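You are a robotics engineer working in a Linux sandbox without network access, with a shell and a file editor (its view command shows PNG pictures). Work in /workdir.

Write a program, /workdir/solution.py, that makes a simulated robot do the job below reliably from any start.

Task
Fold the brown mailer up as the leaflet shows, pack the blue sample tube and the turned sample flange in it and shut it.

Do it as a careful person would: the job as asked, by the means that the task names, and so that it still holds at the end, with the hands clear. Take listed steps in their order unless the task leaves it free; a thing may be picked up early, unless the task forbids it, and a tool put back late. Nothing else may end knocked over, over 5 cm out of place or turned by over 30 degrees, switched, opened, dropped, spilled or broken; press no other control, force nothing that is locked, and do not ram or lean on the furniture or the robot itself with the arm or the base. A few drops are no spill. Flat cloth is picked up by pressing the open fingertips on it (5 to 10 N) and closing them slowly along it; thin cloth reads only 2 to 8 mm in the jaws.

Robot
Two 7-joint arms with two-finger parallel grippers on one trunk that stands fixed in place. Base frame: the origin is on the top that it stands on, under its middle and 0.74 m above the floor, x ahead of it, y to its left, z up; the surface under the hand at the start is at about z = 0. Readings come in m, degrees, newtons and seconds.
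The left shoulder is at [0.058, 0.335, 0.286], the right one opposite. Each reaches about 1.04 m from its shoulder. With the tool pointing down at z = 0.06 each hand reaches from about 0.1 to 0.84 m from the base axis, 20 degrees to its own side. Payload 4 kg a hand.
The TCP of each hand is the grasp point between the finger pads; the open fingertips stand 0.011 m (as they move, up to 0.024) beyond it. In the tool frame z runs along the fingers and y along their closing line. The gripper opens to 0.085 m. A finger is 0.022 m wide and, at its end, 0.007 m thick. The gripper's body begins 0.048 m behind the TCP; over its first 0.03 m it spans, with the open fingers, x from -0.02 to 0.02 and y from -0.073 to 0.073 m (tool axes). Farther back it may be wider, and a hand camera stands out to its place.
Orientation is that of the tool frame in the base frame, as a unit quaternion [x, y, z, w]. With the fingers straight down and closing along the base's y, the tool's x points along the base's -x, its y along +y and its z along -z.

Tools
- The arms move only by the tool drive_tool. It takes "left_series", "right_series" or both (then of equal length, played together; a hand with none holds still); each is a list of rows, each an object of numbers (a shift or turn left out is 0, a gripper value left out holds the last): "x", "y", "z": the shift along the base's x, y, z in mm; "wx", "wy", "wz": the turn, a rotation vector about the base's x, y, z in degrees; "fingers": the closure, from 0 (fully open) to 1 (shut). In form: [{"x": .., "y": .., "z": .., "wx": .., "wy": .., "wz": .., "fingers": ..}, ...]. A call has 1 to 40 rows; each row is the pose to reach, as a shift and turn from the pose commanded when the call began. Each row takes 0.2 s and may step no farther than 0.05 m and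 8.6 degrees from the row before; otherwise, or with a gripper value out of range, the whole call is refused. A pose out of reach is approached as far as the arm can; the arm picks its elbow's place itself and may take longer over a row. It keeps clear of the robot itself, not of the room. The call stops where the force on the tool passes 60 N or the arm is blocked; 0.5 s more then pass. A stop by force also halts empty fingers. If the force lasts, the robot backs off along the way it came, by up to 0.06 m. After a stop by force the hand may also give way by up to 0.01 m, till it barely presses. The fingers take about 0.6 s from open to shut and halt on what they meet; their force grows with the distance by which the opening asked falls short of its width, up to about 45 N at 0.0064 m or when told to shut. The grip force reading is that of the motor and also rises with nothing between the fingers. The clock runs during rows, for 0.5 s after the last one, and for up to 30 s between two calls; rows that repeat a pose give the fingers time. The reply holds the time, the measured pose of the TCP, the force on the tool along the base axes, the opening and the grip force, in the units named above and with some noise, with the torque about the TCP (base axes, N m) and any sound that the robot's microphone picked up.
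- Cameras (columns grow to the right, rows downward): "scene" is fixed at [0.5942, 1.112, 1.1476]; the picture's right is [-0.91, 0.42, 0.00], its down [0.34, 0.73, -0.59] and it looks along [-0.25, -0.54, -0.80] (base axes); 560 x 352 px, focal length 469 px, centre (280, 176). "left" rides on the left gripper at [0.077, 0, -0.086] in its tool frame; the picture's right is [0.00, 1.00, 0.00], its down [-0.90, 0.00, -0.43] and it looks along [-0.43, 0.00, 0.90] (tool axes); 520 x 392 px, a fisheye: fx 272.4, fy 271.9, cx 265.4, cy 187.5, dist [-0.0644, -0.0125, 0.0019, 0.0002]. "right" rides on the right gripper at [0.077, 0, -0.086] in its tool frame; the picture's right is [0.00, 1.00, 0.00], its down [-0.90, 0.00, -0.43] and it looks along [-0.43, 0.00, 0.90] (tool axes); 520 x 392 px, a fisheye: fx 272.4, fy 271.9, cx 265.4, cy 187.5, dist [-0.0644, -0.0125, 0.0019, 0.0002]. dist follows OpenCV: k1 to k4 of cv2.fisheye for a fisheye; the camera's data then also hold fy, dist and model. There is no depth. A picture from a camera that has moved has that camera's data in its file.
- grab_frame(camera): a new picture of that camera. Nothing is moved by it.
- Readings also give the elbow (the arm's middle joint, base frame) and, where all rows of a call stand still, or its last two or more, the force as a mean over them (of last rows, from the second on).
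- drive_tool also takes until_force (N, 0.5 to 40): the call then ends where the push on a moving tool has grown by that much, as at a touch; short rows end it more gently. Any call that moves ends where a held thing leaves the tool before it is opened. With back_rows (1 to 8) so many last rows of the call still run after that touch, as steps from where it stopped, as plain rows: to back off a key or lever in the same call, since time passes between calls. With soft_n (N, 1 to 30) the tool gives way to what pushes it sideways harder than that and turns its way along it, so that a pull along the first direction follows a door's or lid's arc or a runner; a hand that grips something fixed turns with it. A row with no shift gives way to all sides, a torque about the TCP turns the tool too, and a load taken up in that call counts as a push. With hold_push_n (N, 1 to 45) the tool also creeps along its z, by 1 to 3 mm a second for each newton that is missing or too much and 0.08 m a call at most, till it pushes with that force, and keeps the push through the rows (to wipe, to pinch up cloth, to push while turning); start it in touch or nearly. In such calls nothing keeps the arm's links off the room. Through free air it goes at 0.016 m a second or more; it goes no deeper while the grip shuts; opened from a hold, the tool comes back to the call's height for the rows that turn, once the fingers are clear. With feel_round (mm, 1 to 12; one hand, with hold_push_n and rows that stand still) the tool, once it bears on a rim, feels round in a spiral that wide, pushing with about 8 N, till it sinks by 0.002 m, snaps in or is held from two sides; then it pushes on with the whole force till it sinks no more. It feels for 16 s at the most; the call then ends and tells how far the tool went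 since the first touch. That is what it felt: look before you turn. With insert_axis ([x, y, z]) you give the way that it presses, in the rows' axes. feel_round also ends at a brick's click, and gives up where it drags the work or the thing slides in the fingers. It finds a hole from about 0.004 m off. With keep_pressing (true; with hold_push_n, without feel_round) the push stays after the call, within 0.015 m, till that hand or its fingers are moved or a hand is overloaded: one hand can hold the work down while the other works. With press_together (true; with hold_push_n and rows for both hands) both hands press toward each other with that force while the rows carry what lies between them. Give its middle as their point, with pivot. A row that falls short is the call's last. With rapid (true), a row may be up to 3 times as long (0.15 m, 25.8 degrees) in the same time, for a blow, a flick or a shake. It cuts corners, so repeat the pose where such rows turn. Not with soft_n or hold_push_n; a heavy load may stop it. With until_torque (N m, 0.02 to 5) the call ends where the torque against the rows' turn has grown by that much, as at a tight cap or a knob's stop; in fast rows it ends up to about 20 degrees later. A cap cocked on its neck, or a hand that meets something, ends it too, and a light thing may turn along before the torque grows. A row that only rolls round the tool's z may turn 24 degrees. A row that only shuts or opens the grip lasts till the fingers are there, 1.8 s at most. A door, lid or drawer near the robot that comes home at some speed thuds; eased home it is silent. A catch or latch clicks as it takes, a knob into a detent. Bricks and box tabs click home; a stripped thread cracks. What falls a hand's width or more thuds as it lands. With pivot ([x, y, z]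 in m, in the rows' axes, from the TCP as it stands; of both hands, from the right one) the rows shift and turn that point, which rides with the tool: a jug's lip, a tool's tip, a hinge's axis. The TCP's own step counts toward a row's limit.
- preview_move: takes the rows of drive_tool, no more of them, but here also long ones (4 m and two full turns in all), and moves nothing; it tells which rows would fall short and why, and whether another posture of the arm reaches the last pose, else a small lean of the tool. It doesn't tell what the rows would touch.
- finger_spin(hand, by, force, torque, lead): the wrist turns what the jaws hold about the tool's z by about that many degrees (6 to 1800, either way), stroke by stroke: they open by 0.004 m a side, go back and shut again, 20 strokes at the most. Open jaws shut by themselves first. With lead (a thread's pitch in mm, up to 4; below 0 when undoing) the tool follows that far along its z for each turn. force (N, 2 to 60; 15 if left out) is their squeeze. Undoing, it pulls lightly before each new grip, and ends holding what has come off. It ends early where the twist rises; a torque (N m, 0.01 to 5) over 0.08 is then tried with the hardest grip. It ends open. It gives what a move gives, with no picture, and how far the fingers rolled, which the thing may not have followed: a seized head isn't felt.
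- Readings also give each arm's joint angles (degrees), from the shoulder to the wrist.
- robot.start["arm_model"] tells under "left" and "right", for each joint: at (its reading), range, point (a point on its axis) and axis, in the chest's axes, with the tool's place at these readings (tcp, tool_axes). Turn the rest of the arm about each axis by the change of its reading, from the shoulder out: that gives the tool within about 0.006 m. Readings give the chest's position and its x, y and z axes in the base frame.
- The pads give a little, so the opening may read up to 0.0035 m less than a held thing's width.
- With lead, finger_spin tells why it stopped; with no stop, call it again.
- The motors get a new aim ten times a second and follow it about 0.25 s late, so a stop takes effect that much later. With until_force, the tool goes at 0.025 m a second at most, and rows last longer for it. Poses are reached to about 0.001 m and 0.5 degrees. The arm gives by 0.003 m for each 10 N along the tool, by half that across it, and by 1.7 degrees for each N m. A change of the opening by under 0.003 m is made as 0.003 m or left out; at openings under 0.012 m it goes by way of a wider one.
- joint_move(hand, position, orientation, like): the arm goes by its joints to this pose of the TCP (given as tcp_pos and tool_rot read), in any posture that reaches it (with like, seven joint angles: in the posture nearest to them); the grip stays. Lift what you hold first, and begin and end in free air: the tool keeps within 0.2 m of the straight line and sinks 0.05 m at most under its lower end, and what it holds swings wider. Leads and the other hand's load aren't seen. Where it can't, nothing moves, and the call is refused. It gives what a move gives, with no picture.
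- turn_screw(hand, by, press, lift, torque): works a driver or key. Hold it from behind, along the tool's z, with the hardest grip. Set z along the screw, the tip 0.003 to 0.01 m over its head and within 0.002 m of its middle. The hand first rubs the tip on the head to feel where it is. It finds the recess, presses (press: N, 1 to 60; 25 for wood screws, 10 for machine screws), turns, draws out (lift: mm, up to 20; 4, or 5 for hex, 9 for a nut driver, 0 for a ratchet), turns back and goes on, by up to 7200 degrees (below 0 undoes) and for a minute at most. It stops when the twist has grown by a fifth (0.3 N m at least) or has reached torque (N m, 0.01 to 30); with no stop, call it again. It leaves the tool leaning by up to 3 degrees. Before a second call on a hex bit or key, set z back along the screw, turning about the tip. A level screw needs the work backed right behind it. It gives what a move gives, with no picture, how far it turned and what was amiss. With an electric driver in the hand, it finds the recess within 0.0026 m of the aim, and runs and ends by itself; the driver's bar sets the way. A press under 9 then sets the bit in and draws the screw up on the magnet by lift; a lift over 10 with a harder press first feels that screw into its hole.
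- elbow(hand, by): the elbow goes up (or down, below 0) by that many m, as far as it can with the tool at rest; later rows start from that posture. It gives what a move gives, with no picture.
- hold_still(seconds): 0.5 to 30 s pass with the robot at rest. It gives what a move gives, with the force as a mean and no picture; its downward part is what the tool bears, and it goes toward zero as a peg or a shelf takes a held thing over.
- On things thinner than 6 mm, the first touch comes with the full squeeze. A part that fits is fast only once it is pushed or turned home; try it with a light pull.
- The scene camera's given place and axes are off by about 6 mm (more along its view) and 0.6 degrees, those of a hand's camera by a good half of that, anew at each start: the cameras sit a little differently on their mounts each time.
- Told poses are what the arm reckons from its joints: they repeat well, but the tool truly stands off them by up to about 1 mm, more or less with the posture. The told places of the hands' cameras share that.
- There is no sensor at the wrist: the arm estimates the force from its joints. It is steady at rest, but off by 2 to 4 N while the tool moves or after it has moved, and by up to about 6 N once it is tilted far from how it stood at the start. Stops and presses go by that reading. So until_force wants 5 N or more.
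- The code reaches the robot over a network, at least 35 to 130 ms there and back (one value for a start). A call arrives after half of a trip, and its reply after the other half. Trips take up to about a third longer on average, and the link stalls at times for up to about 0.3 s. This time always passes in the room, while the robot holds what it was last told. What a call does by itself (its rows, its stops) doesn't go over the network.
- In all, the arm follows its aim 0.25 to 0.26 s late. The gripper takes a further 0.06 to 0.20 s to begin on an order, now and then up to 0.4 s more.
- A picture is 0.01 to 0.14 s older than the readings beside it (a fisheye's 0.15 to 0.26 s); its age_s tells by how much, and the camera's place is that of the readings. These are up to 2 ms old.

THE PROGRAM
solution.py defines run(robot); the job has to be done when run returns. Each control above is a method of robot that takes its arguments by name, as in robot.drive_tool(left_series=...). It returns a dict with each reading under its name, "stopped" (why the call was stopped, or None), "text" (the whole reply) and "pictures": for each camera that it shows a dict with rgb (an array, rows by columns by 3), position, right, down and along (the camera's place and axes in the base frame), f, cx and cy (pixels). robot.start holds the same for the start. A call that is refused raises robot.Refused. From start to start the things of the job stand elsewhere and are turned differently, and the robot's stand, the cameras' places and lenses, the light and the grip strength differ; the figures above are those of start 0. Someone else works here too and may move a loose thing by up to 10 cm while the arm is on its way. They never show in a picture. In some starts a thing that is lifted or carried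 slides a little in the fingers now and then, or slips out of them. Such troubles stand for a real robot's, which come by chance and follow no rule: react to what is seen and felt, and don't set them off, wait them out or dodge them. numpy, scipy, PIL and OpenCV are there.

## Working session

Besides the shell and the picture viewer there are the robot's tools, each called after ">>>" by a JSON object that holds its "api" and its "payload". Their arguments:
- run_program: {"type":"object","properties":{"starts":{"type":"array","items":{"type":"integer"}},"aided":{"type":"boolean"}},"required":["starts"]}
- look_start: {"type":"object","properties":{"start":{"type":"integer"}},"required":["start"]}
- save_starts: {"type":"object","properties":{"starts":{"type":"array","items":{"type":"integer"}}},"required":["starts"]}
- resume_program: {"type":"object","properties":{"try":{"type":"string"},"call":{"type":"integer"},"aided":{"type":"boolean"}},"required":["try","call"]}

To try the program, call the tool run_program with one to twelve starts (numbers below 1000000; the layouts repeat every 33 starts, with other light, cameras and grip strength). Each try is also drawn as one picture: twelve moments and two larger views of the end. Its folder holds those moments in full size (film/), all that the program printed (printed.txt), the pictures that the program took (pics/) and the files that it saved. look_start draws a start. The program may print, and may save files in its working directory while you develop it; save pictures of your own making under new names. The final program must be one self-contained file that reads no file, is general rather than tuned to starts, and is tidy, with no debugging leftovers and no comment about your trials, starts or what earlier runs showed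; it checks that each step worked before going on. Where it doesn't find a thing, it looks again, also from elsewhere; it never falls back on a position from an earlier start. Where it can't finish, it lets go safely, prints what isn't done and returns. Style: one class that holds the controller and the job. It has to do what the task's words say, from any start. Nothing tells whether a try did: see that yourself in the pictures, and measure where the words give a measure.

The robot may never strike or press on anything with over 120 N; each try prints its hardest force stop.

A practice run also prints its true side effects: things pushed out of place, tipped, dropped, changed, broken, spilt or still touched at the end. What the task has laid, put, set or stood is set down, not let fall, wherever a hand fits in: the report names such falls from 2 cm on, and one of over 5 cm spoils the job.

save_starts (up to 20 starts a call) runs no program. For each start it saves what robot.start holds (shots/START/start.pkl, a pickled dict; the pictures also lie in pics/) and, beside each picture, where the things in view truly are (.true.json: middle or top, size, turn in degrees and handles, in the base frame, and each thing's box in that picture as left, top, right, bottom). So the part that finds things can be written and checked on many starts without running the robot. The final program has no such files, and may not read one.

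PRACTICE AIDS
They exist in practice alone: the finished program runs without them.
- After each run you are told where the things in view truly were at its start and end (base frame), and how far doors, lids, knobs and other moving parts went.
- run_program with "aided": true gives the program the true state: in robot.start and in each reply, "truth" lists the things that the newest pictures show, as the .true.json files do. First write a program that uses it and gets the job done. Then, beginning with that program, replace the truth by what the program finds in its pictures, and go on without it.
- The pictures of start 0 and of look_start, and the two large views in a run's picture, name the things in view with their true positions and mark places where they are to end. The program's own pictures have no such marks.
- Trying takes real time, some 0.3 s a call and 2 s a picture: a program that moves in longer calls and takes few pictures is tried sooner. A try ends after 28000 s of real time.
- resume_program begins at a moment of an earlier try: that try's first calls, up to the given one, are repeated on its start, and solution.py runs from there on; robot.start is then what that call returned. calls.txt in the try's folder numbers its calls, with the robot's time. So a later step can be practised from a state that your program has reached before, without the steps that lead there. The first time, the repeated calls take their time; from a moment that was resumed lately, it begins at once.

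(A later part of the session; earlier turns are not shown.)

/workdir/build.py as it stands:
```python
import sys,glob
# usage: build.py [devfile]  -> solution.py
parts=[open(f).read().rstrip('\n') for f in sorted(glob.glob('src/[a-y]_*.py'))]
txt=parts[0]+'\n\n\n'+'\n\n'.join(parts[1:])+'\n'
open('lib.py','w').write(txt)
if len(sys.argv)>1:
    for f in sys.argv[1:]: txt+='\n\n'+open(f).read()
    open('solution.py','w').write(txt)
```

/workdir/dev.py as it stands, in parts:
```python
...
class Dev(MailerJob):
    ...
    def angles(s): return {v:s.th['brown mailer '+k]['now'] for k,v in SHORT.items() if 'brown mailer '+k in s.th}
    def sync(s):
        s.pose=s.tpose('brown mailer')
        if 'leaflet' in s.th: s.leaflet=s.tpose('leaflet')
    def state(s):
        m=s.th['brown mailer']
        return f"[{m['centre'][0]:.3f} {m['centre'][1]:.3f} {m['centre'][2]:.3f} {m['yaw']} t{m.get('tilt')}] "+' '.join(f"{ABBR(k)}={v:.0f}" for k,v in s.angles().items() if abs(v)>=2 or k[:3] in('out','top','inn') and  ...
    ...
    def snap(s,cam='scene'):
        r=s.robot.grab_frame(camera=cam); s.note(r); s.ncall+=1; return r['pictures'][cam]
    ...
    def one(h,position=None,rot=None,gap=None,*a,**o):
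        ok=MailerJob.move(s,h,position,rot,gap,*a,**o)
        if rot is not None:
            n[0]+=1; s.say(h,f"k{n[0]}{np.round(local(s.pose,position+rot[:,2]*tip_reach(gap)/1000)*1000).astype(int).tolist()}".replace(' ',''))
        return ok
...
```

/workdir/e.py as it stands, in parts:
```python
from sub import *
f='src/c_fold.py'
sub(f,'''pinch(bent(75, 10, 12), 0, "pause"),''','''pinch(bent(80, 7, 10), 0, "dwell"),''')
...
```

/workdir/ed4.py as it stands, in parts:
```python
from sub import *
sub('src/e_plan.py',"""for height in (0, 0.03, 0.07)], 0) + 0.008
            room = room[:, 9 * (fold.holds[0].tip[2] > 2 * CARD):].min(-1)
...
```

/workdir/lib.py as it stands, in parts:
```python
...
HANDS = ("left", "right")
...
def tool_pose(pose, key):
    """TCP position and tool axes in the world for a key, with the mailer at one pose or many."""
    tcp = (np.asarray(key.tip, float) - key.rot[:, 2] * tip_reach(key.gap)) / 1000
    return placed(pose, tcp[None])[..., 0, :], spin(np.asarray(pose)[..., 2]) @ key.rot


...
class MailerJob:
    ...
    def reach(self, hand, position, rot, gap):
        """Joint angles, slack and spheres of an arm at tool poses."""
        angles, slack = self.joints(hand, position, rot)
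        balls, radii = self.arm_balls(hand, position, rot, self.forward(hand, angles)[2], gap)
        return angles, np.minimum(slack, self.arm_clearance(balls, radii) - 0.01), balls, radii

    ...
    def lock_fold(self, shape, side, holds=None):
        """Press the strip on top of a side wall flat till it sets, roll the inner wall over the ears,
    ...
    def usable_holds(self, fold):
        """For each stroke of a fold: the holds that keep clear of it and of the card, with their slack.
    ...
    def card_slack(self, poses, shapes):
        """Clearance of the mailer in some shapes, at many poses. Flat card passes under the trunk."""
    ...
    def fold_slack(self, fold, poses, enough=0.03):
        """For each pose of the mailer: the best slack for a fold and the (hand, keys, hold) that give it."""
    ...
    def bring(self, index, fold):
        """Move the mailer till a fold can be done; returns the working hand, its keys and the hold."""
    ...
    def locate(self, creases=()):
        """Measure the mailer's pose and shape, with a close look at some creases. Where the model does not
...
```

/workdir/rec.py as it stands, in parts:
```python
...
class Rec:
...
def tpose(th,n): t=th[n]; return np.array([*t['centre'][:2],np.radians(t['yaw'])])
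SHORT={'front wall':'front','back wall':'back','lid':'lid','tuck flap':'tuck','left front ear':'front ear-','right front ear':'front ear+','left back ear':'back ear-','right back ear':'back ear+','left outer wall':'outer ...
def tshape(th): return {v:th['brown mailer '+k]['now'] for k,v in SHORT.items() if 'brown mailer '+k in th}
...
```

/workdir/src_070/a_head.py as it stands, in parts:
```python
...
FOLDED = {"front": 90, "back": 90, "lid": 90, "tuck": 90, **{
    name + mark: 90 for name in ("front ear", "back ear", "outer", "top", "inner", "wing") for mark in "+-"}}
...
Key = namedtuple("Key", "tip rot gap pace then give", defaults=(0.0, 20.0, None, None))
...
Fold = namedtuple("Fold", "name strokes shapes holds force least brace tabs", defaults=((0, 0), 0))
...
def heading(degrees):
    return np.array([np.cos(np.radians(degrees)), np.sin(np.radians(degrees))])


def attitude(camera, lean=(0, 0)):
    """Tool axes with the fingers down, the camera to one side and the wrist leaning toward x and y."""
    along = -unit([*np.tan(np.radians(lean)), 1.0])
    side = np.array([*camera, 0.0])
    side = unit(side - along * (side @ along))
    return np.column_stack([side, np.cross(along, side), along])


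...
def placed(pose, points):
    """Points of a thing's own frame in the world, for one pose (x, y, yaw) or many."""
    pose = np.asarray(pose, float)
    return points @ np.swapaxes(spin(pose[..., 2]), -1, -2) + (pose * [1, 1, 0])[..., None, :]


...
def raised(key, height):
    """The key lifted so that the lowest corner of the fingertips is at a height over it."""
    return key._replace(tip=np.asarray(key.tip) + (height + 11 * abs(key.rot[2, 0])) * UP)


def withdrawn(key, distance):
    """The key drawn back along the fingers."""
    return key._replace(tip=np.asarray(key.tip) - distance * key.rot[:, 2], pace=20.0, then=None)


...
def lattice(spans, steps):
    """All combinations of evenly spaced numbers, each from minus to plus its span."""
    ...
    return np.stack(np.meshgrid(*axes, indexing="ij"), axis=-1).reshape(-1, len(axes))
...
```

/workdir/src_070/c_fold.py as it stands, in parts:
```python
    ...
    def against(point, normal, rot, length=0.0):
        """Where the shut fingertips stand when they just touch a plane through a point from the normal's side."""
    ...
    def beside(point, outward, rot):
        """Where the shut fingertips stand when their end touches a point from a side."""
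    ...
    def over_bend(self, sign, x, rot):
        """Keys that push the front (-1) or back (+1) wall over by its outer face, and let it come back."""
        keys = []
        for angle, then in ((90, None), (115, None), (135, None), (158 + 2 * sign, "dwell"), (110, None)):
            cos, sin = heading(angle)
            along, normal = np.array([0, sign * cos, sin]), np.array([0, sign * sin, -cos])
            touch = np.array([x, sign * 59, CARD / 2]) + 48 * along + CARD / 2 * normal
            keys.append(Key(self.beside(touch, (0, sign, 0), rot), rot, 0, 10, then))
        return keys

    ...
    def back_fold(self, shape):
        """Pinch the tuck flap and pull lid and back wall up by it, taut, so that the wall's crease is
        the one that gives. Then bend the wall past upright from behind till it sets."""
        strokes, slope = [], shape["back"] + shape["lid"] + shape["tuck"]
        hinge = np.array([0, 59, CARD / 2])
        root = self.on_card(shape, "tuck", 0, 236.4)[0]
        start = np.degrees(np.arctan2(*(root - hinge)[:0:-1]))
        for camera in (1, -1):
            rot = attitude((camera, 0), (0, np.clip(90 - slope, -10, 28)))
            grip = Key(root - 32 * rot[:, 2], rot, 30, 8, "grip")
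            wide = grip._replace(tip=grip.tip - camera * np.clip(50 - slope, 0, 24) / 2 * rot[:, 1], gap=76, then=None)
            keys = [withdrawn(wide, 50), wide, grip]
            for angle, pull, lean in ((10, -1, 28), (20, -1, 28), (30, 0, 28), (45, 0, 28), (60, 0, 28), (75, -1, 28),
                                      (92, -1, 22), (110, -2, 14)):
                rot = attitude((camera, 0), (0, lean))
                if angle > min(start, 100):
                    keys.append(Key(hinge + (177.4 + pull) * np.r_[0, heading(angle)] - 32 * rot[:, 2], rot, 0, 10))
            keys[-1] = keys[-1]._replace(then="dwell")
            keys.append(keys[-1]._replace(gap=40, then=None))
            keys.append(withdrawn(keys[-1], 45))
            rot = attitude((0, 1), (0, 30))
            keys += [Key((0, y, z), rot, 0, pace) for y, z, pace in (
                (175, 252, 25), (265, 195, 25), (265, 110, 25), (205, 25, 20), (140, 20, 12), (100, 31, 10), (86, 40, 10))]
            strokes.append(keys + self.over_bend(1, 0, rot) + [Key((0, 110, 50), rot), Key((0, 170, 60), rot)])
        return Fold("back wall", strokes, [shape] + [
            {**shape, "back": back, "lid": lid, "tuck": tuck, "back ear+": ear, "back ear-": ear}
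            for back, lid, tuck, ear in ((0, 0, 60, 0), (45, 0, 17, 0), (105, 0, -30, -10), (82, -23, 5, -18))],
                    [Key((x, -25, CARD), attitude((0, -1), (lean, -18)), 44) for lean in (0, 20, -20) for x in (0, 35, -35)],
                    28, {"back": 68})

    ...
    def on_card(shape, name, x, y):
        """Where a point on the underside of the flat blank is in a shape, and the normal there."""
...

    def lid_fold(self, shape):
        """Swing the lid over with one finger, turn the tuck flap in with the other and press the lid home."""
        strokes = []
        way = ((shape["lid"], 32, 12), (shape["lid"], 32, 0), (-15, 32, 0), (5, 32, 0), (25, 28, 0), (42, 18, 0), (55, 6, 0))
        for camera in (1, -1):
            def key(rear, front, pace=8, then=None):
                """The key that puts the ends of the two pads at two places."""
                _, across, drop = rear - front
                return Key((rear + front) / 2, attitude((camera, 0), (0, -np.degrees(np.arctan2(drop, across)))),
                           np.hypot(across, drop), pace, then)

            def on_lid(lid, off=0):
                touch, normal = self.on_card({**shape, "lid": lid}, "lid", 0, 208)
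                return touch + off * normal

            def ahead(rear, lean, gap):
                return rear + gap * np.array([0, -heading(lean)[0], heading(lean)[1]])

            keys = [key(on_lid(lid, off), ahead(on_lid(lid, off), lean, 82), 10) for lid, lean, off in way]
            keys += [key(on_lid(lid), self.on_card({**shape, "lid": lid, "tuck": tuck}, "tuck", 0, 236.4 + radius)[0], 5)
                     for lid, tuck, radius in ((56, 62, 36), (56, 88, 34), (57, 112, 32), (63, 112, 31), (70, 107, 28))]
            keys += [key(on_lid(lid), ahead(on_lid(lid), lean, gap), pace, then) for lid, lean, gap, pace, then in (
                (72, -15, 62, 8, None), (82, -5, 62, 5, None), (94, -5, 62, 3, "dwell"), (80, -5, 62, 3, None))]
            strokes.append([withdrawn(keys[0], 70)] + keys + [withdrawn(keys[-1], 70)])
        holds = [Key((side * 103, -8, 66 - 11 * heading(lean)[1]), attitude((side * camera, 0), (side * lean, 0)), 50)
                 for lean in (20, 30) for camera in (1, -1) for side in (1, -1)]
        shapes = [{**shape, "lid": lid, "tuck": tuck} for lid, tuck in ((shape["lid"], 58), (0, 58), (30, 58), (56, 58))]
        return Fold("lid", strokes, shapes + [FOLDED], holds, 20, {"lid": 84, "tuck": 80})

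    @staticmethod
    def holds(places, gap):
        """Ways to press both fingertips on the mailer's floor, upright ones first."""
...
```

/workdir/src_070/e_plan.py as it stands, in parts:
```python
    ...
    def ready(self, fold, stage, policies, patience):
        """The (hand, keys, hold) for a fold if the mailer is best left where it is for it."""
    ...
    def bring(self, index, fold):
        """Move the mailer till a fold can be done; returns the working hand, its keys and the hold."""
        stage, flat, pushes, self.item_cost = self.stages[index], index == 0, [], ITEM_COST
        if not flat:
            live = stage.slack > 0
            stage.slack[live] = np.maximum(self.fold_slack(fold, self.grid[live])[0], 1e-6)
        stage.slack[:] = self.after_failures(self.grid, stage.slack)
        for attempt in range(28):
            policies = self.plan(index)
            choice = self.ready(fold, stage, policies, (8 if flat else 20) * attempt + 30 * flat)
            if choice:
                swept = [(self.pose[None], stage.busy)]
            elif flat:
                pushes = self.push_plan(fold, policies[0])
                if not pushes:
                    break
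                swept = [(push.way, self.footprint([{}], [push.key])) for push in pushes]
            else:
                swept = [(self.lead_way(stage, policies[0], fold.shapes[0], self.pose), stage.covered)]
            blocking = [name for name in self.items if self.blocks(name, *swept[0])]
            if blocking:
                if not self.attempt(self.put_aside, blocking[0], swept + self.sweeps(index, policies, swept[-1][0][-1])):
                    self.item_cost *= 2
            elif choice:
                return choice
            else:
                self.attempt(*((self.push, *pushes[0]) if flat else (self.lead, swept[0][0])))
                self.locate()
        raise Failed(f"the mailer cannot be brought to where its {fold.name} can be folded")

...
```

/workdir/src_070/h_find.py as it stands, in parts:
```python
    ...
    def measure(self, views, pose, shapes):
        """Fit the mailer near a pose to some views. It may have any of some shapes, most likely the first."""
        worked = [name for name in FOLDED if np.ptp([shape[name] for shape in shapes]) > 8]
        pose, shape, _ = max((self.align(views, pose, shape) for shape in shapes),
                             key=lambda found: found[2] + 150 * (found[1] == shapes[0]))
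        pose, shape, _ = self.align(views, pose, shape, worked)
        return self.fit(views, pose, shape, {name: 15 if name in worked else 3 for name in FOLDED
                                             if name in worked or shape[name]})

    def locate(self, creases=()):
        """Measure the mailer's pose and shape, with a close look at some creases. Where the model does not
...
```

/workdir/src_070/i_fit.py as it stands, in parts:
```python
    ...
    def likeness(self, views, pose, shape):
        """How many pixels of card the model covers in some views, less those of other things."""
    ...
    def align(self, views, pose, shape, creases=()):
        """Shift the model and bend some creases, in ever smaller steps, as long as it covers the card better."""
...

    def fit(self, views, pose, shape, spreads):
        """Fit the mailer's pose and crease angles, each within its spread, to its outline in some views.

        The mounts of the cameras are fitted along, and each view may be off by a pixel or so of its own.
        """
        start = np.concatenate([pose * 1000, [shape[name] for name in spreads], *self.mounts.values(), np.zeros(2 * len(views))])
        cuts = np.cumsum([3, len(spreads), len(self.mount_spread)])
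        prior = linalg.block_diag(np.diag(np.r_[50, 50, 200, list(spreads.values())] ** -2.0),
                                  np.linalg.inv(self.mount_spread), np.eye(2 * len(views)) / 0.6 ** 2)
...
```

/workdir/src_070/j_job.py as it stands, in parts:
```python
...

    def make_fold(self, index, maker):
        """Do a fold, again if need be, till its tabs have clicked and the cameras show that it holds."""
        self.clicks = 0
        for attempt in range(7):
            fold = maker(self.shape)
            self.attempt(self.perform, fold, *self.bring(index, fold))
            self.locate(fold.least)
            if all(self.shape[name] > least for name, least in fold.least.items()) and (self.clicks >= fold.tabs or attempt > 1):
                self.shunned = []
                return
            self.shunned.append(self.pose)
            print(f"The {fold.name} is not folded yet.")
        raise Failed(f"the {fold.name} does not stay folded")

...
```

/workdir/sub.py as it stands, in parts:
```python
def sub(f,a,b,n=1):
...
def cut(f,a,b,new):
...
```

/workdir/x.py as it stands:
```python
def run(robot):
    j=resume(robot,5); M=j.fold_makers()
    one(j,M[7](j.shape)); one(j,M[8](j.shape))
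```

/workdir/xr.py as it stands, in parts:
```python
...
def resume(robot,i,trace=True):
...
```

```bash
cd /workdir; export OMP_NUM_THREADS=1; cat > e72.py <<'E'
from sub import *
sub('src/c_fold.py','keys.append(Key(self.beside(touch, (0, sign, 0), rot), rot, 0, 10, then))','keys.append(Key(self.beside(touch, (0, sign, 0), rot), rot, 0, 3 if angle > 120 else 10, then))')
sub('src/c_fold.py','28, {"back": 68})','28, {"back": 75})')
cut('src/c_fold.py','    def lid_fold(self, shape):','        holds = [Key((side * 103, -8,','''    def reopen(self, shape, camera):
        """Keys that push a half shut lid open again by the edge of its tuck flap, till its crease sets."""
        keys = []
        for lid, off, then in ((shape["lid"] + 14, 25, None), (shape["lid"] + 14, 0, None), (shape["lid"], 0, None),
                               (35, 0, None), (20, 0, None), (5, 0, None), (-10, 0, "dwell"), (15, 0, None), (30, 10, None)):
            lean = np.clip(lid - 15, -10, 20)
            rot, ahead = attitude((camera, 0), (0, -lean)), -np.r_[0, heading(lean)]
            touch = self.on_card({**shape, "lid": lid}, "tuck", 0, 293)[0] + 14 * rot[:, 2] + off * ahead
            keys.append(Key(self.against(touch, ahead, rot), rot, 0, 8, then))
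        return [withdrawn(keys[0], 80)] + keys + [withdrawn(keys[-1], 60)]

    def lid_fold(self, shape):
        """Swing the lid over with one finger, turn the tuck flap in with the other and press the lid home."""
        strokes, start = [], min(shape["lid"], -15)
        way = ((start, 32, 12), (start, 32, 0), (-15, 32, 0), (5, 32, 0), (25, 28, 0), (42, 18, 0), (53, 6, 0))
        for camera in (1, -1):
            def key(rear, front, pace=8, then=None):
                """The key that puts the ends of the two pads at two places."""
                _, across, drop = rear - front
                return Key((rear + front) / 2, attitude((camera, 0), (0, -np.degrees(np.arctan2(drop, across)))),
                           np.hypot(across, drop), pace, then)

            def on_lid(lid, off=0, y=208):
                touch, normal = self.on_card({**shape, "lid": lid}, "lid", 0, y)
                return touch + off * normal

            def ahead(rear, lean, gap):
                return rear + gap * np.array([0, -heading(lean)[0], heading(lean)[1]])

            keys = [key(on_lid(lid, off), ahead(on_lid(lid, off), lean, 82), 10) for lid, lean, off in way]
            keys += [key(on_lid(lid, 0, y), self.on_card({**shape, "lid": lid, "tuck": tuck}, "tuck", 0, 236.4 + radius)[0], 5)
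                     for lid, y, tuck, radius in ((53, 206, 62, 36), (53, 203, 90, 35), (53, 200, 114, 34), (55, 200, 126, 33),
                                                  (63, 200, 124, 32), (71, 200, 116, 30))]
            keys += [key(on_lid(lid), ahead(on_lid(lid), lean, gap), pace, then) for lid, lean, gap, pace, then in (
                (73, -15, 62, 8, None), (82, -5, 62, 5, None), (94, -5, 62, 3, "dwell"), (80, -5, 62, 3, None))]
            strokes.append(self.reopen(shape, camera) * int(shape["lid"] > HALF_SHUT)
                           + [withdrawn(keys[0], 70)] + keys + [withdrawn(keys[-1], 70)])
''')
sub('src/e_plan.py','''            choice = self.ready(fold, stage, policies, (8 if flat else 20) * attempt + 30 * flat)
''','''            patience = np.inf if self.shape["lid"] > HALF_SHUT else 30 + 8 * attempt if flat else 20 * attempt
            choice = self.ready(fold, stage, policies, patience)
''')
sub('src/i_fit.py','''    def fit(self, views''','''    def scan(self, views, pose, shape, name, angles):
        """The shape with a crease at that one of some angles which covers the card clearly better, if any does."""
        return max([shape] + [{**shape, name: angle} for angle in angles],
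                   key=lambda trial: self.likeness(views, pose, trial) + 800 * (trial is shape))

    def fit(self, views''')
sub('src/h_find.py','''        worked = [name for name in FOLDED if np.ptp([shape[name] for shape in shapes]) > 8]
''','''        angles = {name: [shape[name] for shape in shapes] for name in FOLDED}
        worked = [name for name in FOLDED if np.ptp(angles[name]) > 8]
''')
sub('src/h_find.py','''        pose, shape, _ = self.align(views, pose, shape, worked)
''','''        pose, shape, _ = self.align(views, pose, shape, worked)
        for name in worked:
            shape = self.scan(views, pose, shape, name, np.arange(min(angles[name]), max(angles[name]), 12))
        pose, shape, _ = self.align(views, pose, shape, worked)
''')
E
cat sub.py; python e72.py; sed -n 1,75p src/a_head.py
```

```text
def sub(f,a,b,n=1):
    t=open(f).read(); assert t.count(a)>=1,(f,a); open(f,'w').write(t.replace(a,b) if n==0 else t.replace(a,b,n))
def cut(f,a,b,new):
    t=open(f).read(); i=t.index(a); k=t.index(b,i) if b else len(t); open(f,'w').write(t[:i]+new+t[k:])
"""Fold a roll-end mailer from its flat blank, pack a tube and a flange in it and shut it.

World lengths are in metres. Everything about the mailer is in millimetres in its own frame:
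the origin is on the table under the middle of its floor, x runs along the front wall and
y points to the lid. Angles are in degrees unless they are joint angles.
"""
import re
from collections import namedtuple
from functools import cache, partial

import cv2
import numpy as np
from scipy import linalg, ndimage, optimize, sparse
from scipy.sparse.csgraph import dijkstra
from scipy.spatial import cKDTree
from scipy.spatial.transform import Rotation

HANDS = ("left", "right")
OTHER = {"left": "right", "right": "left"}
JOINT_SIGNS = {"left": np.array([-1, 1, 1, 1, 1, 1, 1]), "right": np.array([1, 1, -1, 1, -1, 1, -1])}
UP = np.array([0.0, 0.0, 1.0])
GAZE = np.array([0.0, -0.26, 0.966])  # middle of what the fingers leave free of a picture, in the camera's axes
OPEN = 85.0  # widest gap of the fingers, mm
CARD = 3.0  # thickness of the card, mm
ITEM_SIZES = {"tube": (0.045, 0.013), "flange": (0.0, 0.027)}  # half length of the core, and radius round it
ITEM_WIDTHS = {"tube": 19.0, "flange": 52.0}  # mm
SPARE = 22.0  # how much wider than a thing the fingers open to take it, mm
LIMB_BALLS = 7  # how many of the spheres that cover an arm lie on the forearm and the upper arm
GRID, GRID_STEP = (25, 45, 36), 0.03  # mailer poses that the planner weighs: depth, length, turn
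TABLE_CELLS = np.moveaxis(np.mgrid[-50:51, -80:81, 0:1][..., 0], 0, -1) / 100  # a map of the table, in its frame
REGRIP = 25.0  # cost of one more grip or push, in seconds
ITEM_COST = 50.0  # cost of putting a thing aside
GUARD = 15.0  # force at which a hand stops that goes down round something, N
FOLDED = {"front": 90, "back": 90, "lid": 90, "tuck": 90, **{
    name + mark: 90 for name in ("front ear", "back ear", "outer", "top", "inner", "wing") for mark in "+-"}}
LOCKED = {side: {"front": 88, "back": 88, **{name + mark: 90 for name in ("front ear", "back ear", "outer", "top", "inner")}}
          for side, mark in ((1, "+"), (-1, "-"))}

# A fingertip pose in the mailer's frame. pace is in mm per row, then is what follows on arrival.
Key = namedtuple("Key", "tip rot gap pace then give", defaults=(0.0, 20.0, None, None))
# One two-handed fold: alternative lists of keys for the working hand, the mailer's shapes on the
# way, where the other hand may hold it and how hard, the least angles that creases must keep,
# the force with which the hold pushes sideways against the stroke, and how many tabs click home.
Fold = namedtuple("Fold", "name strokes shapes holds force least brace tabs", defaults=((0, 0), 0))
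# Over the grid of poses: a fold's slack and the slack for moving the mailer before it; the
# footprints of the fold and of the mailer before it.
Stage = namedtuple("Stage", "slack free busy covered")
# A move of the flat blank: a hand, its key and the direction in which it pushes an edge (None if it
# rubs on top); the poses of the blank on the way, and those with which the key goes.
Push = namedtuple("Push", "hand key inward way track")
Policy = namedtuple("Policy", "here moved onward")
Fit = namedtuple("Fit", "pose shape share doubt doubts")


class Failed(Exception):
    """A step did not work."""


def mirrored(points):
    return [(-x, y) for x, y in reversed(points)]


def blank_panels():
    """name: (parent, point on the crease, crease axis, outline on the flat blank)."""
    notch = [(10 * np.cos(a), -121.5 + 10 * np.sin(a)) for a in np.linspace(np.pi, 0, 5)]
    tuck = [(86.5, 236.4), (86.5, 271), (85, 278), (81.5, 284.5), (74.5, 290), (65, 292.5)]
    panels = {
        "floor": (None, (0, 0), (1, 0), [(-103.2, -59), (103.2, -59), (103.2, 59), (-103.2, 59)]),
        "front": ("floor", (0, -59), (-1, 0),
                  [(-100, -59), (-100, -121.5)] + notch + [(100, -121.5), (100, -59)]),
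        "back": ("floor", (0, 59), (1, 0), [(-100, 59), (100, 59), (100, 122), (-100, 122)]),
        "lid": ("back", (0, 122), (1, 0), [(-92, 122), (92, 122), (92, 236.4), (-92, 236.4)]),
        "tuck": ("lid", (0, 236.4), (1, 0), tuck + mirrored(tuck)),
    }
    ear = [(100, 61.7), (150.5, 61.7), (154.5, 65.5), (154.5, 103), (129.5, 117.3), (100, 119)]
```

```bash
cd /workdir; export OMP_NUM_THREADS=1; python - <<'E'
from sub import *
sub('src/a_head.py','GUARD = 15.0','HALF_SHUT = 35.0  # angle from which the lid hangs over the front wall\nGUARD = 15.0')
E
python build.py; cat off.py | head -30; cat > t41.py <<'E'
from rec import *
import time,importlib.util
r=Rec('runs/070_start37'); j=r.j
j.leaflet=tpose(r.recs[-1]['truth'],'leaflet')
S={**FOLDED,'lid':-34,'tuck':60}
g=placed(j.table,lattice((0.36,0.66,0),(0.04,0.04,1))); g=np.repeat(g,18,0); g[:,2]=np.tile(np.arange(18)*np.pi/9,len(g)//18)
for lid in (-34,51):
    f=j.lid_fold({**S,'lid':lid}); 
    for k in f.strokes[0]: print('  ',np.round(k.tip),np.round(k.rot[:,2]*100),round(k.gap),k.then)
    sl=j.fold_slack(f,g)[0]; print(lid,[(sl>t).sum() for t in (0.003,0.01,0.02)])
    if lid<0: s0=sl
print('both',((s0>0.015)&(sl>0.003)).sum(),(s0>0.015).sum())
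S=dict.fromkeys(FOLDED,0.); S.update({'front':84,'lid':-24,'front ear+':85,'front ear-':85,'back ear+':85,'back ear-':85,'outer-':50,'top-':10,'inner-':14})
for b in (82,78,74,70,66,62):
    f=j.lock_fold({**S,'back':b},-1); print(b,[[round(c,3) for h,c in l] for l in j.usable_holds(f)])
E
python t41.py; grep -h "INNER WALL-" -B1 runs/070_start*/steps.txt | grep -v INNER | cut -c1-100 | head -5; grep -h -A3 "INNER WALL-" runs/070_start*/steps.txt | grep -o " b=[0-9]*" | tr '\n' ' '
```

```text
import pickle,time,sys
from lib import *
from lay import truth
from mont import mont
np.set_printoptions(precision=3,suppress=True,linewidth=200)
class R:
    class Refused(Exception): pass
def job(i,table=None):
    r=R(); r.start=pickle.load(open(f'shots/{i}/start.pkl','rb')); j=MailerJob(r); th=truth(i)
    P=lambda n:np.array([*th[n]['centre'][:2],np.radians(th[n]['yaw'])])
    j.leaflet=P('leaflet'); j.pose=P('brown mailer'); j.table=np.array(table or [0.35,-0.05,0.])
    return j
   [  0. 121. 209.] [ -0. -53. -85.] 82 None
   [  0.  84. 150.] [ -0. -53. -85.] 82 None
   [  0.  74. 157.] [ -0. -53. -85.] 82 None
   [  0.  48. 169.] [ -0. -53. -85.] 82 None
   [  0.  18. 172.] [ -0. -53. -85.] 82 None
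   [  0. -12. 162.] [ -0. -47. -88.] 82 None
   [  0. -36. 142.] [ -0. -31. -95.] 82 None
   [  0. -50. 122.] [ -0. -10. -99.] 82 None
   [  0. -36. 118.] [  -0.   -6. -100.] 59 None
   [  0. -30. 110.] [ -0.  16. -99.] 51 None
   [  0. -22. 107.] [ -0.  30. -96.] 41 None
   [  0. -20. 104.] [ -0.  39. -92.] 34 None
   [  0. -25.  93.] [ -0.  48. -88.] 35 None
   [  0. -31.  82.] [ -0.  51. -86.] 38 None
   [  0. -53.  83.] [ -0.  26. -97.] 62 None
   [  0. -57.  75.] [  -0.    9. -100.] 62 None
   [  0. -58.  57.] [  -0.    9. -100.] 62 dwell
   [  0. -56.  78.] [  -0.    9. -100.] 62 None
   [  0. -62. 148.] [  -0.    9. -100.] 62 None
-34 [np.int64(226), np.int64(162), np.int64(74)]
   [   0. -145.  132.] [ -0.  34. -94.] 0 None
   [   0. -118.   57.] [ -0.  34. -94.] 0 None
   [  0. -95.  66.] [ -0.  34. -94.] 0 None
   [  0. -86. 102.] [ -0.  34. -94.] 0 None
   [  0. -66. 139.] [ -0.  34. -94.] 0 None
   [  0. -42. 169.] [  -0.    9. -100.] 0 None
   [  0. -12. 191.] [ -0. -17. -98.] 0 None
   [  0.  26. 202.] [ -0. -17. -98.] 0 dwell
   [  0. -33. 177.] [  -0.   -0. -100.] 0 None
   [  0. -69. 147.] [ -0.  26. -97.] 0 None
   [  0. -84. 205.] [ -0.  26. -97.] 0 None
   [  0.  97. 225.] [ -0. -53. -85.] 82 None
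   [  0.  60. 166.] [ -0. -53. -85.] 82 None
   [  0.  48. 169.] [ -0. -53. -85.] 82 None
   [  0.  48. 169.] [ -0. -53. -85.] 82 None
   [  0.  18. 172.] [ -0. -53. -85.] 82 None
   [  0. -12. 162.] [ -0. -47. -88.] 82 None
   [  0. -36. 142.] [ -0. -31. -95.] 82 None
   [  0. -50. 122.] [ -0. -10. -99.] 82 None
   [  0. -36. 118.] [  -0.   -6. -100.] 59 None
   [  0. -30. 110.] [ -0.  16. -99.] 51 None
   [  0. -22. 107.] [ -0.  30. -96.] 41 None
   [  0. -20. 104.] [ -0.  39. -92.] 34 None
   [  0. -25.  93.] [ -0.  48. -88.] 35 None
   [  0. -31.  82.] [ -0.  51. -86.] 38 None
   [  0. -53.  83.] [ -0.  26. -97.] 62 None
   [  0. -57.  75.] [  -0.    9. -100.] 62 None
   [  0. -58.  57.] [  -0.    9. -100.] 62 dwell
   [  0. -56.  78.] [  -0.    9. -100.] 62 None
   [  0. -62. 148.] [  -0.    9. -100.] 62 None
51 [np.int64(163), np.int64(110), np.int64(43)]
both 53 96
82 [[np.float64(0.03), np.float64(0.03), np.float64(0.03), np.float64(0.03)]]
78 [[np.float64(0.027), np.float64(0.03), np.float64(0.03), np.float64(0.03)]]
74 [[np.float64(0.017), np.float64(0.03), np.float64(0.03), np.float64(0.02)]]
70 [[np.float64(0.03), np.float64(0.03)]]
66 [[np.float64(0.023), np.float64(0.03)]]
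62 [[np.float64(0.03)]]
428 t790   at -4,0,1 o-=45 t-=5 i-=17 | err 0,0,-1 be-=134/84 sh0.91 v82-85
--
447 t853   at -5,0,0 o-=46 t-=4 i-=18 | err 1,1,0  sh0.89 v81-84
--
436 t775   at -4,-2,0 be+=78 o-=45 t-=6 i-=16 | err 1,0,0  sh0.89 v80-83
 b=92  b=87  b=92  b=88  b=92  b=88  b=92  b=88  b=92  b=88  b=92  b=88  b=92  b=88 
```

```bash
cd /workdir; export OMP_NUM_THREADS=1; cat > e73.py <<'E'
from sub import *
cut('src/c_fold.py','    def reopen(self, shape, camera):','    def lid_fold','''    def reopening(self, shape):
        """Push a half shut lid open again by the edge of its tuck flap, till its crease sets."""
        strokes, start, tuck = [], min(shape["lid"], 62), np.clip(shape["tuck"], 45, 65)
        for camera in range(0, 360, 90):
            keys = []
            for lid, off, then in ((start + 14, 18, None), (start + 14, 0, None), (start, 0, None), (35, 0, None),
                                   (20, 0, None), (5, 0, None), (-10, 0, "dwell"), (15, 0, None), (30, 10, None)):
                lean = np.clip(lid - 15, -5, 15)
                rot, ahead = attitude(heading(camera), (0, -lean)), -np.r_[0, heading(lean)]
                touch = self.on_card({**shape, "lid": lid, "tuck": tuck}, "tuck", 0, 293)[0] + 14 * rot[:, 2] + off * ahead
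                keys.append(Key(self.against(touch, ahead, rot), rot, 0, 8, then))
            strokes.append([raised(keys[0], 80)] + keys + [raised(keys[-1], 60)])
        return Fold("open lid", strokes, [shape] + [{**shape, "lid": lid} for lid in (-10, 20)], self.rim_holds(), 20, {})

''')
sub('src/c_fold.py','''            strokes.append(self.reopen(shape, camera) * int(shape["lid"] > HALF_SHUT)
                           + [withdrawn(keys[0], 70)] + keys + [withdrawn(keys[-1], 70)])
''','''            strokes.append([withdrawn(keys[0], 70)] + keys + [withdrawn(keys[-1], 70)])
''')
cut('src/c_fold.py','        holds = [Key((side * 103, -8,','        shapes = [{**shape, "lid": lid, "tuck": tuck} for lid, tuck in ((shape["lid"], 58)','')
sub('src/c_fold.py','''shapes + [FOLDED], holds, 20, {"lid": 84, "tuck": 80})
''','''shapes + [FOLDED], self.rim_holds(), 20, {"lid": 84, "tuck": 80})

    @staticmethod
    def rim_holds():
        """Ways to press both fingertips on top of a side wall, leaning out of the way of the lid."""
        return [Key((side * 103, -8, 66 - 11 * heading(lean)[1]), attitude((side * camera, 0), (side * lean, 0)), 50)
                for lean in (20, 30) for camera in (1, -1) for side in (1, -1)]
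''')
cut('src/j_job.py','    def make_fold(self','            if all(self.shape[name] > least','''    def try_fold(self, index, fold):
        """Do a fold once and measure what came of it."""
        self.attempt(self.perform, fold, *self.bring(index, fold))
        self.locate(fold.least)

    def make_fold(self, index, maker):
        """Do a fold, again if need be, till its tabs have clicked and the cameras show that it holds."""
        self.clicks = 0
        for attempt in range(7):
            if self.shape["lid"] > HALF_SHUT:
                self.try_fold(index, self.reopening(self.shape))
            fold = maker(self.shape)
            self.try_fold(index, fold)
''')
E
python e73.py; grep -n "def raised" -A6 src/a_head.py; grep -n "def withdrawn" -A4 src/a_head.py; python build.py; sed -i 's/f=j.lid_fold({\*\*S,.lid.:lid}); /f=(j.lid_fold if lid<0 else j.reopening)({**S,"lid":lid})/; s/^    for k in f.strokes\[0\]: print/    for k in f.strokes[0]*(lid>0): print/' t41.py; python t41.py | head -16
```

```text
253:def raised(key, height):
254-    """The key lifted so that the lowest corner of the fingertips is at a height over it."""
255-    return key._replace(tip=np.asarray(key.tip) + (height + 11 * abs(key.rot[2, 0])) * UP)
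256-
257-
258-def withdrawn(key, distance):
259-    """The key drawn back along the fingers."""
258:def withdrawn(key, distance):
259-    """The key drawn back along the fingers."""
260-    return key._replace(tip=np.asarray(key.tip) - distance * key.rot[:, 2], pace=20.0, then=None)
261-
262-
-34 [np.int64(226), np.int64(162), np.int64(74)]
   [   0. -113.  141.] [ -0.  26. -97.] 0 None
   [   0. -113.   61.] [ -0.  26. -97.] 0 None
   [  0. -96.  66.] [ -0.  26. -97.] 0 None
   [  0. -87. 102.] [ -0.  26. -97.] 0 None
   [  0. -67. 139.] [ -0.  26. -97.] 0 None
   [  0. -42. 169.] [  -0.    9. -100.] 0 None
   [  0. -11. 190.] [  -0.   -9. -100.] 0 None
   [  0.  27. 201.] [  -0.   -9. -100.] 0 dwell
   [  0. -33. 177.] [  -0.   -0. -100.] 0 None
   [  0. -69. 147.] [ -0.  26. -97.] 0 None
   [  0. -69. 207.] [ -0.  26. -97.] 0 None
51 [np.int64(907), np.int64(729), np.int64(528)]
both 95 96
82 [[np.float64(0.03), np.float64(0.03), np.float64(0.03), np.float64(0.03)]]
78 [[np.float64(0.027), np.float64(0.03), np.float64(0.03), np.float64(0.03)]]
```

```bash
cd /workdir; export OMP_NUM_THREADS=1; sed -n 805,813p runs/070_start37/calls.txt | cut -c1-100; cat > x72.py <<'E'
def run(robot):
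    j=resume(robot,37); j.glance=lambda h:None; j.items={}
    fold=j.lid_fold(j.shape); off=OFFSET
    (slack,),(choice,)=j.fold_slack(fold,j.pose[None]); w,keys,hold=choice
    keys=[k._replace(tip=k.tip+[0,off,0]) for k in keys]
    j.attempt(j.perform,fold,w,keys,hold); j.snap(); j.sync(); j.shape.update(j.angles()); j.log(j.state())
    if j.shape['lid']<84:
        j.shape['lid']-=8
        one(j,j.reopening(j.shape)); one(j,j.lid_fold(j.shape))
    print(open('steps.txt').read())
E
sed 's/OFFSET/-5/' x72.py > x.py; python build.py dev.py xr.py x.py
```

```text
805 1429.9 s drive_tool
806 1430.0 s grab_frame
807 1435.3 s drive_tool
808 1436.6 s drive_tool
809 1436.7 s grab_frame
810 1436.8 s grab_frame
811 1440.3 s drive_tool
812 1442.2 s joint_move
813 1444.2 s joint_move
```

>>> {"api": "resume_program", "payload": {"try": "runs/070_start37", "call": 810, "aided": true}}

```text
start 37: the program crashed; ended at 1437 s after 3 calls; force stops 0; side effects: none; picture: runs/072_start37/film.png
truly, at the start (base frame, m): brown mailer middle [0.251, 0.201, 0.002], turned 120.0 degrees; blue sample tube middle [0.213, 0.524, 0.01], turned 81.0 degrees; brown mailer inside top [0.248, 0.199, 0.003], turned 120.0 degrees; turned sample flange middle [0.041, -0.167, 0.009], turned 124.0 degrees; brown mailer left inner wall middle [0.352, 0.024, 0.002], turned to 0.0 degrees (shut 90.0, open 0.0); brown mailer left wall top middle [0.335, 0.053, 0.002], turned to 0.0 degrees (shut 90.0, open 0.0); brown mailer left outer wall middle [0.318, 0.084, 0.002], turned to -0.0 degrees (shut 90.0, open 0.0); brown mailer left front ear middle [0.391, 0.136, 0.002], turned to -0.0 degrees (shut 90.0, open 0.0); leaflet middle [0.519, 0.226, 0.133], turned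 -81.0 degrees; brown mailer left back ear middle [0.236, 0.047, 0.002], turned to 0.0 degrees (shut 90.0, open 0.0); tape measure middle [0.54, 0.71, 0.033], turned -120.0 degrees; brown mailer front wall middle [0.329, 0.246, 0.002], turned to 0.0 degrees (shut 90.0, open 0.0); brown mailer left lid wing middle [0.152, 0.011, 0.002], turned to 0.0 degrees (shut 90.0, open 0.0); brown mailer back wall middle [0.172, 0.156, 0.002], turned to -0.0 degrees (shut 90.0, open 0.0); brown mailer right front ear middle [0.266, 0.355, 0.002], turned to -0.0 degrees (shut 90.0, open 0.0); brown mailer lid middle [0.095, 0.112, 0.002], turned to -0.0 degrees (shut 90.0, open 0.0)
truly, at the end (base frame, m): brown mailer middle [0.511, -0.321, 0.002], turned 141.0 degrees; blue sample tube middle [0.488, -0.305, 0.013], turned 106.0 degrees; brown mailer inside top [0.508, -0.324, 0.003], turned 141.0 degrees; turned sample flange middle [0.545, -0.329, 0.012], turned 125.0 degrees; brown mailer right lid wing middle [0.39, -0.318, 0.125], turned to 83.0 degrees (shut 90.0, open 0.0); brown mailer tuck flap middle [0.438, -0.41, 0.185], turned to 56.2 degrees (shut 90.0, open 0.0); brown mailer lid middle [0.452, -0.393, 0.112], turned to -34.3 degrees (shut 90.0, open 0.0); brown mailer left lid wing middle [0.537, -0.438, 0.125], turned to 84.0 degrees (shut 90.0, open 0.0); brown mailer right wall top middle [0.433, -0.257, 0.064], turned to 92.6 degrees (shut 90.0, open 0.0); brown mailer right back ear middle [0.412, -0.283, 0.032], turned to 89.5 degrees (shut 90.0, open 0.0); brown mailer right inner wall middle [0.436, -0.26, 0.033], turned to 86.8 degrees (shut 90.0, open 0.0); brown mailer right outer wall middle [0.431, -0.255, 0.033], turned to 89.6 degrees (shut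 90.0, open 0.0); brown mailer back wall middle [0.473, -0.367, 0.033], turned to 89.2 degrees (shut 90.0, open 0.0); brown mailer front wall middle [0.549, -0.275, 0.033], turned to 89.0 degrees (shut 90.0, open 0.0); brown mailer left wall top middle [0.588, -0.384, 0.065], turned to 89.7 degrees (shut 90.0, open 0.0); brown mailer left inner wall middle [0.585, -0.382, 0.034], turned to 89.7 degrees (shut 90.0, open 0.0)
truly, parts that move: brown mailer left inner wall turns from 90 (shut) to 0 (open) degrees: 0 at the start, 0 to 108.3 on the way, 89.7 at the end; brown mailer left wall top turns from 90 (shut) to 0 (open) degrees: 0 at the start, 0 to 96.8 on the way, 89.7 at the end; brown mailer left outer wall turns from 90 (shut) to 0 (open) degrees: -0 at the start, -0 to 90.6 on the way, 89.6 at the end; brown mailer left front ear turns from 90 (shut) to 0 (open) degrees: -0 at the start, -40.6 to 144.8 on the way, 89.5 at the end; brown mailer left back ear turns from 90 (shut) to 0 (open) degrees: 0 at the start, -38.8 to 141.9 on the way, 89.5 at the end; brown mailer front wall turns from 90 (shut) to 0 (open) degrees: 0 at the start, 0 to 150 on the way, 89 at the end; brown mailer left lid wing turns from 90 (shut) to 0 (open) degrees: 0 at the start, 0 to 143.1 on the way, 84 at the end; brown mailer back wall turns from 90 (shut) to 0 (open) degrees: -0 at the start, -0.1 to 149.5 on the way, 89.2 at the end
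Traceback (most recent call last):
  File "solution.py", line 2343, in run
    (slack,),(choice,)=j.fold_slack(fold,j.pose[None]); w,keys,hold=choice
                                                        ^^^^^^^^^^^
TypeError: cannot unpack non-iterable NoneType object
```

```bash
cd /workdir; export OMP_NUM_THREADS=1; cat > t42.py <<'E'
from rec import *
r=Rec('runs/070_start37'); j=r.j
k=[i for i,x in enumerate(r.recs) if x['call']<=812][-1]; rec=r.recs[k]
j.leaflet=tpose(rec['truth'],'leaflet'); print(rec['pose'],tpose(rec['truth'],'brown mailer'),j.table,j.leaflet)
for P,S in ((rec['pose'],rec['shape']),(tpose(rec['truth'],'brown mailer'),{**rec['shape'],**tshape(rec['truth'])})):
    f=j.lid_fold(S); print(j.fold_slack(f,P[None])[0],j.card_slack(P[None],f.shapes),[[round(float(c),3) for h,c in l] for l in j.usable_holds(f)])
    for keys in f.strokes:
        for h in HANDS: print(h,[round(float(j.reach(h,*tool_pose(P,k),k.gap)[1])*1000) for k in keys])
E
python t42.py
```

```text
[ 0.511 -0.32   2.456] [ 0.511 -0.321  2.461] [ 0.338  0.147 -0.014] [ 0.519  0.226 -1.414]
[0.02] [0.033] [[0.021, 0.024, 0.016, 0.021, 0.021, 0.021], [0.024, 0.021, 0.016, 0.021, 0.021, 0.021]]
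left [-215, -185, -181, -175, -175, -175, -175, -175, -175, -175, -175, -175, -175, -175, -175, -175, -175, -175, -175]
right [54, 78, 69, 51, 36, -4, 20, 62, 75, 66, 65, 59, 37, 26, 45, 50, 49, 51, 64]
left [-215, -185, -181, -175, -175, -175, -175, -175, -175, -175, -175, -175, -175, -175, -175, -175, -175, -175, -175]
right [143, 121, 124, 128, 123, 103, 78, 62, 75, 66, 65, 59, 37, 26, 45, 50, 43, 51, 64]
[0.021] [0.033] [[0.02, 0.024, 0.021, 0.021, 0.021], [0.024, 0.02, 0.021, 0.021, 0.021]]
left [-217, -186, -182, -175, -175, -175, -175, -175, -175, -175, -175, -175, -175, -175, -175, -175, -175, -175, -175]
right [55, 79, 70, 51, 36, -4, 19, 61, 73, 65, 64, 56, 34, 24, 45, 50, 49, 50, 64]
left [-217, -186, -182, -175, -175, -175, -175, -175, -175, -175, -175, -175, -175, -175, -175, -175, -175, -175, -175]
right [145, 122, 126, 129, 121, 102, 77, 61, 73, 65, 64, 56, 34, 24, 45, 50, 42, 50, 64]
```

```bash
cd /workdir; sed -i 's/j.items={}$/j.items={}; j.shape={**FOLDED,**j.angles()}; print(j.angles())/' x72.py; sed 's/OFFSET/-5/' x72.py > x.py; python build.py dev.py xr.py x.py
```

```text
(no output)
```

>>> {"api": "resume_program", "payload": {"try": "runs/070_start37", "call": 810, "aided": true}}

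```text
start 37: the program ran to its end; ended at 1486 s after 35 calls; force stops 0; side effects: none; picture: runs/073_start37/film.png
truly, at the start (base frame, m): brown mailer middle [0.251, 0.201, 0.002], turned 120.0 degrees; blue sample tube middle [0.213, 0.524, 0.01], turned 81.0 degrees; brown mailer inside top [0.248, 0.199, 0.003], turned 120.0 degrees; turned sample flange middle [0.041, -0.167, 0.009], turned 124.0 degrees; brown mailer left inner wall middle [0.352, 0.024, 0.002], turned to 0.0 degrees (shut 90.0, open 0.0); brown mailer left wall top middle [0.335, 0.053, 0.002], turned to 0.0 degrees (shut 90.0, open 0.0); brown mailer left outer wall middle [0.318, 0.084, 0.002], turned to -0.0 degrees (shut 90.0, open 0.0); brown mailer left front ear middle [0.391, 0.136, 0.002], turned to -0.0 degrees (shut 90.0, open 0.0); leaflet middle [0.519, 0.226, 0.133], turned -81.0 degrees; brown mailer left back ear middle [0.236, 0.047, 0.002], turned to 0.0 degrees (shut 90.0, open 0.0); tape measure middle [0.54, 0.71, 0.033], turned -120.0 degrees; brown mailer front wall middle [0.329, 0.246, 0.002], turned to 0.0 degrees (shut 90.0, open 0.0); brown mailer left lid wing middle [0.152, 0.011, 0.002], turned to 0.0 degrees (shut 90.0, open 0.0); brown mailer back wall middle [0.172, 0.156, 0.002], turned to -0.0 degrees (shut 90.0, open 0.0); brown mailer right front ear middle [0.266, 0.355, 0.002], turned to -0.0 degrees (shut 90.0, open 0.0); brown mailer lid middle [0.095, 0.112, 0.002], turned to -0.0 degrees (shut 90.0, open 0.0)
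truly, at the end (base frame, m): brown mailer middle [0.512, -0.321, 0.002], turned 141.0 degrees; blue sample tube middle [0.489, -0.306, 0.013], turned 106.0 degrees; turned sample flange middle [0.546, -0.33, 0.012], turned 126.0 degrees; brown mailer right wall top middle [0.434, -0.258, 0.064], turned to 92.5 degrees (shut 90.0, open 0.0); brown mailer lid middle [0.512, -0.322, 0.062], turned to 91.1 degrees (shut 90.0, open 0.0); brown mailer right lid wing middle [0.44, -0.264, 0.039], turned to 89.0 degrees (shut 90.0, open 0.0); brown mailer right outer wall middle [0.431, -0.256, 0.033], turned to 89.6 degrees (shut 90.0, open 0.0); brown mailer right inner wall middle [0.437, -0.261, 0.033], turned to 86.8 degrees (shut 90.0, open 0.0); brown mailer front wall middle [0.549, -0.275, 0.033], turned to 89.2 degrees (shut 90.0, open 0.0); brown mailer tuck flap middle [0.547, -0.278, 0.032], turned to 88.5 degrees (shut 90.0, open 0.0); brown mailer right back ear middle [0.414, -0.283, 0.031], turned to 89.5 degrees (shut 90.0, open 0.0); brown mailer left wall top middle [0.59, -0.385, 0.065], turned to 89.5 degrees (shut 90.0, open 0.0); brown mailer left lid wing middle [0.583, -0.38, 0.039], turned to 89.0 degrees (shut 90.0, open 0.0); brown mailer left inner wall middle [0.587, -0.382, 0.034], turned to 89.8 degrees (shut 90.0, open 0.0); brown mailer left outer wall middle [0.592, -0.387, 0.033], turned to 89.6 degrees (shut 90.0, open 0.0); brown mailer back wall middle [0.475, -0.367, 0.033], turned to 91.2 degrees (shut 90.0, open 0.0)
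truly, parts that move: brown mailer left inner wall turns from 90 (shut) to 0 (open) degrees: 0 at the start, 0 to 89.8 on the way, 89.8 at the end; brown mailer left wall top turns from 90 (shut) to 0 (open) degrees: 0 at the start, 0 to 89.7 on the way, 89.5 at the end; brown mailer left outer wall turns from 90 (shut) to 0 (open) degrees: -0 at the start, -0 to 89.6 on the way, 89.6 at the end; brown mailer left front ear turns from 90 (shut) to 0 (open) degrees: -0 at the start, -0 to -0 on the way, -0 at the end; brown mailer left back ear turns from 90 (shut) to 0 (open) degrees: 0 at the start, 0 to 0 on the way, 0 at the end; brown mailer front wall turns from 90 (shut) to 0 (open) degrees: 0 at the start, 0 to 89.4 on the way, 89.2 at the end; brown mailer left lid wing turns from 90 (shut) to 0 (open) degrees: 0 at the start, 0 to 89 on the way, 89 at the end; brown mailer back wall turns from 90 (shut) to 0 (open) degrees: -0 at the start, -0 to 91.2 on the way, 91.2 at the end
{'front': 89.0, 'back': 89.2, 'lid': -34.3, 'tuck': 56.2, 'back ear+': 89.5, 'top-': 89.7, 'inner-': 89.7, 'outer+': 89.6, 'top+': 92.6, 'inner+': 86.8, 'wing-': 84.0, 'wing+': 83.0}
1 t1437 LID right [ 0.511 -0.321  2.461] slack 0.021 k 0,118,208 hold 103,-8,60 87,0,-50 -50,0,-87
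11 t1454       k1[0,81,149] 0,80,149 op82/0 F -1,1,3 H20 [0.511 -0.321 0.002 141.0 t0] f=89 b=89 lid=-36 tuck=66 be+=90 t-=90 i-=90 o+=90 t+=92 i+=87 w-=84 w+=83
12 t1456       k2[0,71,156] 1,71,157 op82/0 F -1,2,0 H20 lid=-32 tuck=60
13 t1457       k3[0,45,169] 1,45,169 op82/1 F -2,4,-2 H20 b=91 lid=-15 tuck=59
14 t1458       k4[0,15,172] 1,15,173 op82/1 F 0,4,0 H20 lid=4
15 t1459       k5[0,-15,163] 1,-15,163 op83/1 F -1,4,0 H20 lid=23 w+=92
16 t1461       k6[0,-40,143] 1,-39,144 op83/1 F 0,4,0 H20 [0.512 lid=40 w-=88
17 t1462       k7[0,-53,123] 1,-52,124 op83/2 F -1,4,2 H20 lid=50
18 t1463       k8[0,-40,119] 1,-39,121 op58/0 F -1,0,1 H20 lid=51
19 t1464       k9[0,-33,112] 1,-34,113 op49/1 F 1,-1,3 H20 lid=53 tuck=81
20 t1465       k10[0,-25,108] 1,-27,109 op42/2 F 1,-2,3 H20 tuck=102 w+=91
21 t1466       k11[0,-23,105] 2,-26,107 op35/3 F 1,-2,5 H20 b=90 lid=54 tuck=113
22 t1467       k12[0,-29,94] 1,-30,96 op35/4 F 0,-2,5 H20 lid=62 tuck=112
23 t1469       k13[0,-35,83] 1,-35,84 op39/4 F 3,-1,5 H20 lid=69 tuck=105
24 t1470       k14[0,-56,84] 1,-56,85 op63/1 F 0,3,1 H20 b=91 lid=70 tuck=103 w-=89 w+=90
25 t1470       k15[0,-61,76] 1,-60,77 op63/0 F 1,1,4 H20 lid=79 tuck=99 w+=89
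26 t1472       k16[0,-62,58] 1,-62,59 op63/0 F 1,0,3 H20 lid=91 tuck=88
28 t1482       k17[0,-60,79] 1,-60,80 op62/0 F 0,2,0 H19 
29 t1483       k18[0,-66,149] 1,-66,150 op62/0 F 1,1,-1 H19 
33 t1486 [0.512 -0.321 0.002 141.0 t0] f=89 b=91 lid=91 tuck=88 be+=90 o-=90 t-=90 i-=90 o+=90 t+=92 i+=87 w-=89 w+=89
```

```bash
cd /workdir; sed 's/OFFSET/-16/; s/print(j.angles())/pass/; s/print(open(.steps.txt.).read())/pass/' x72.py > x.py; python build.py dev.py xr.py x.py
```

```text
(no output)
```

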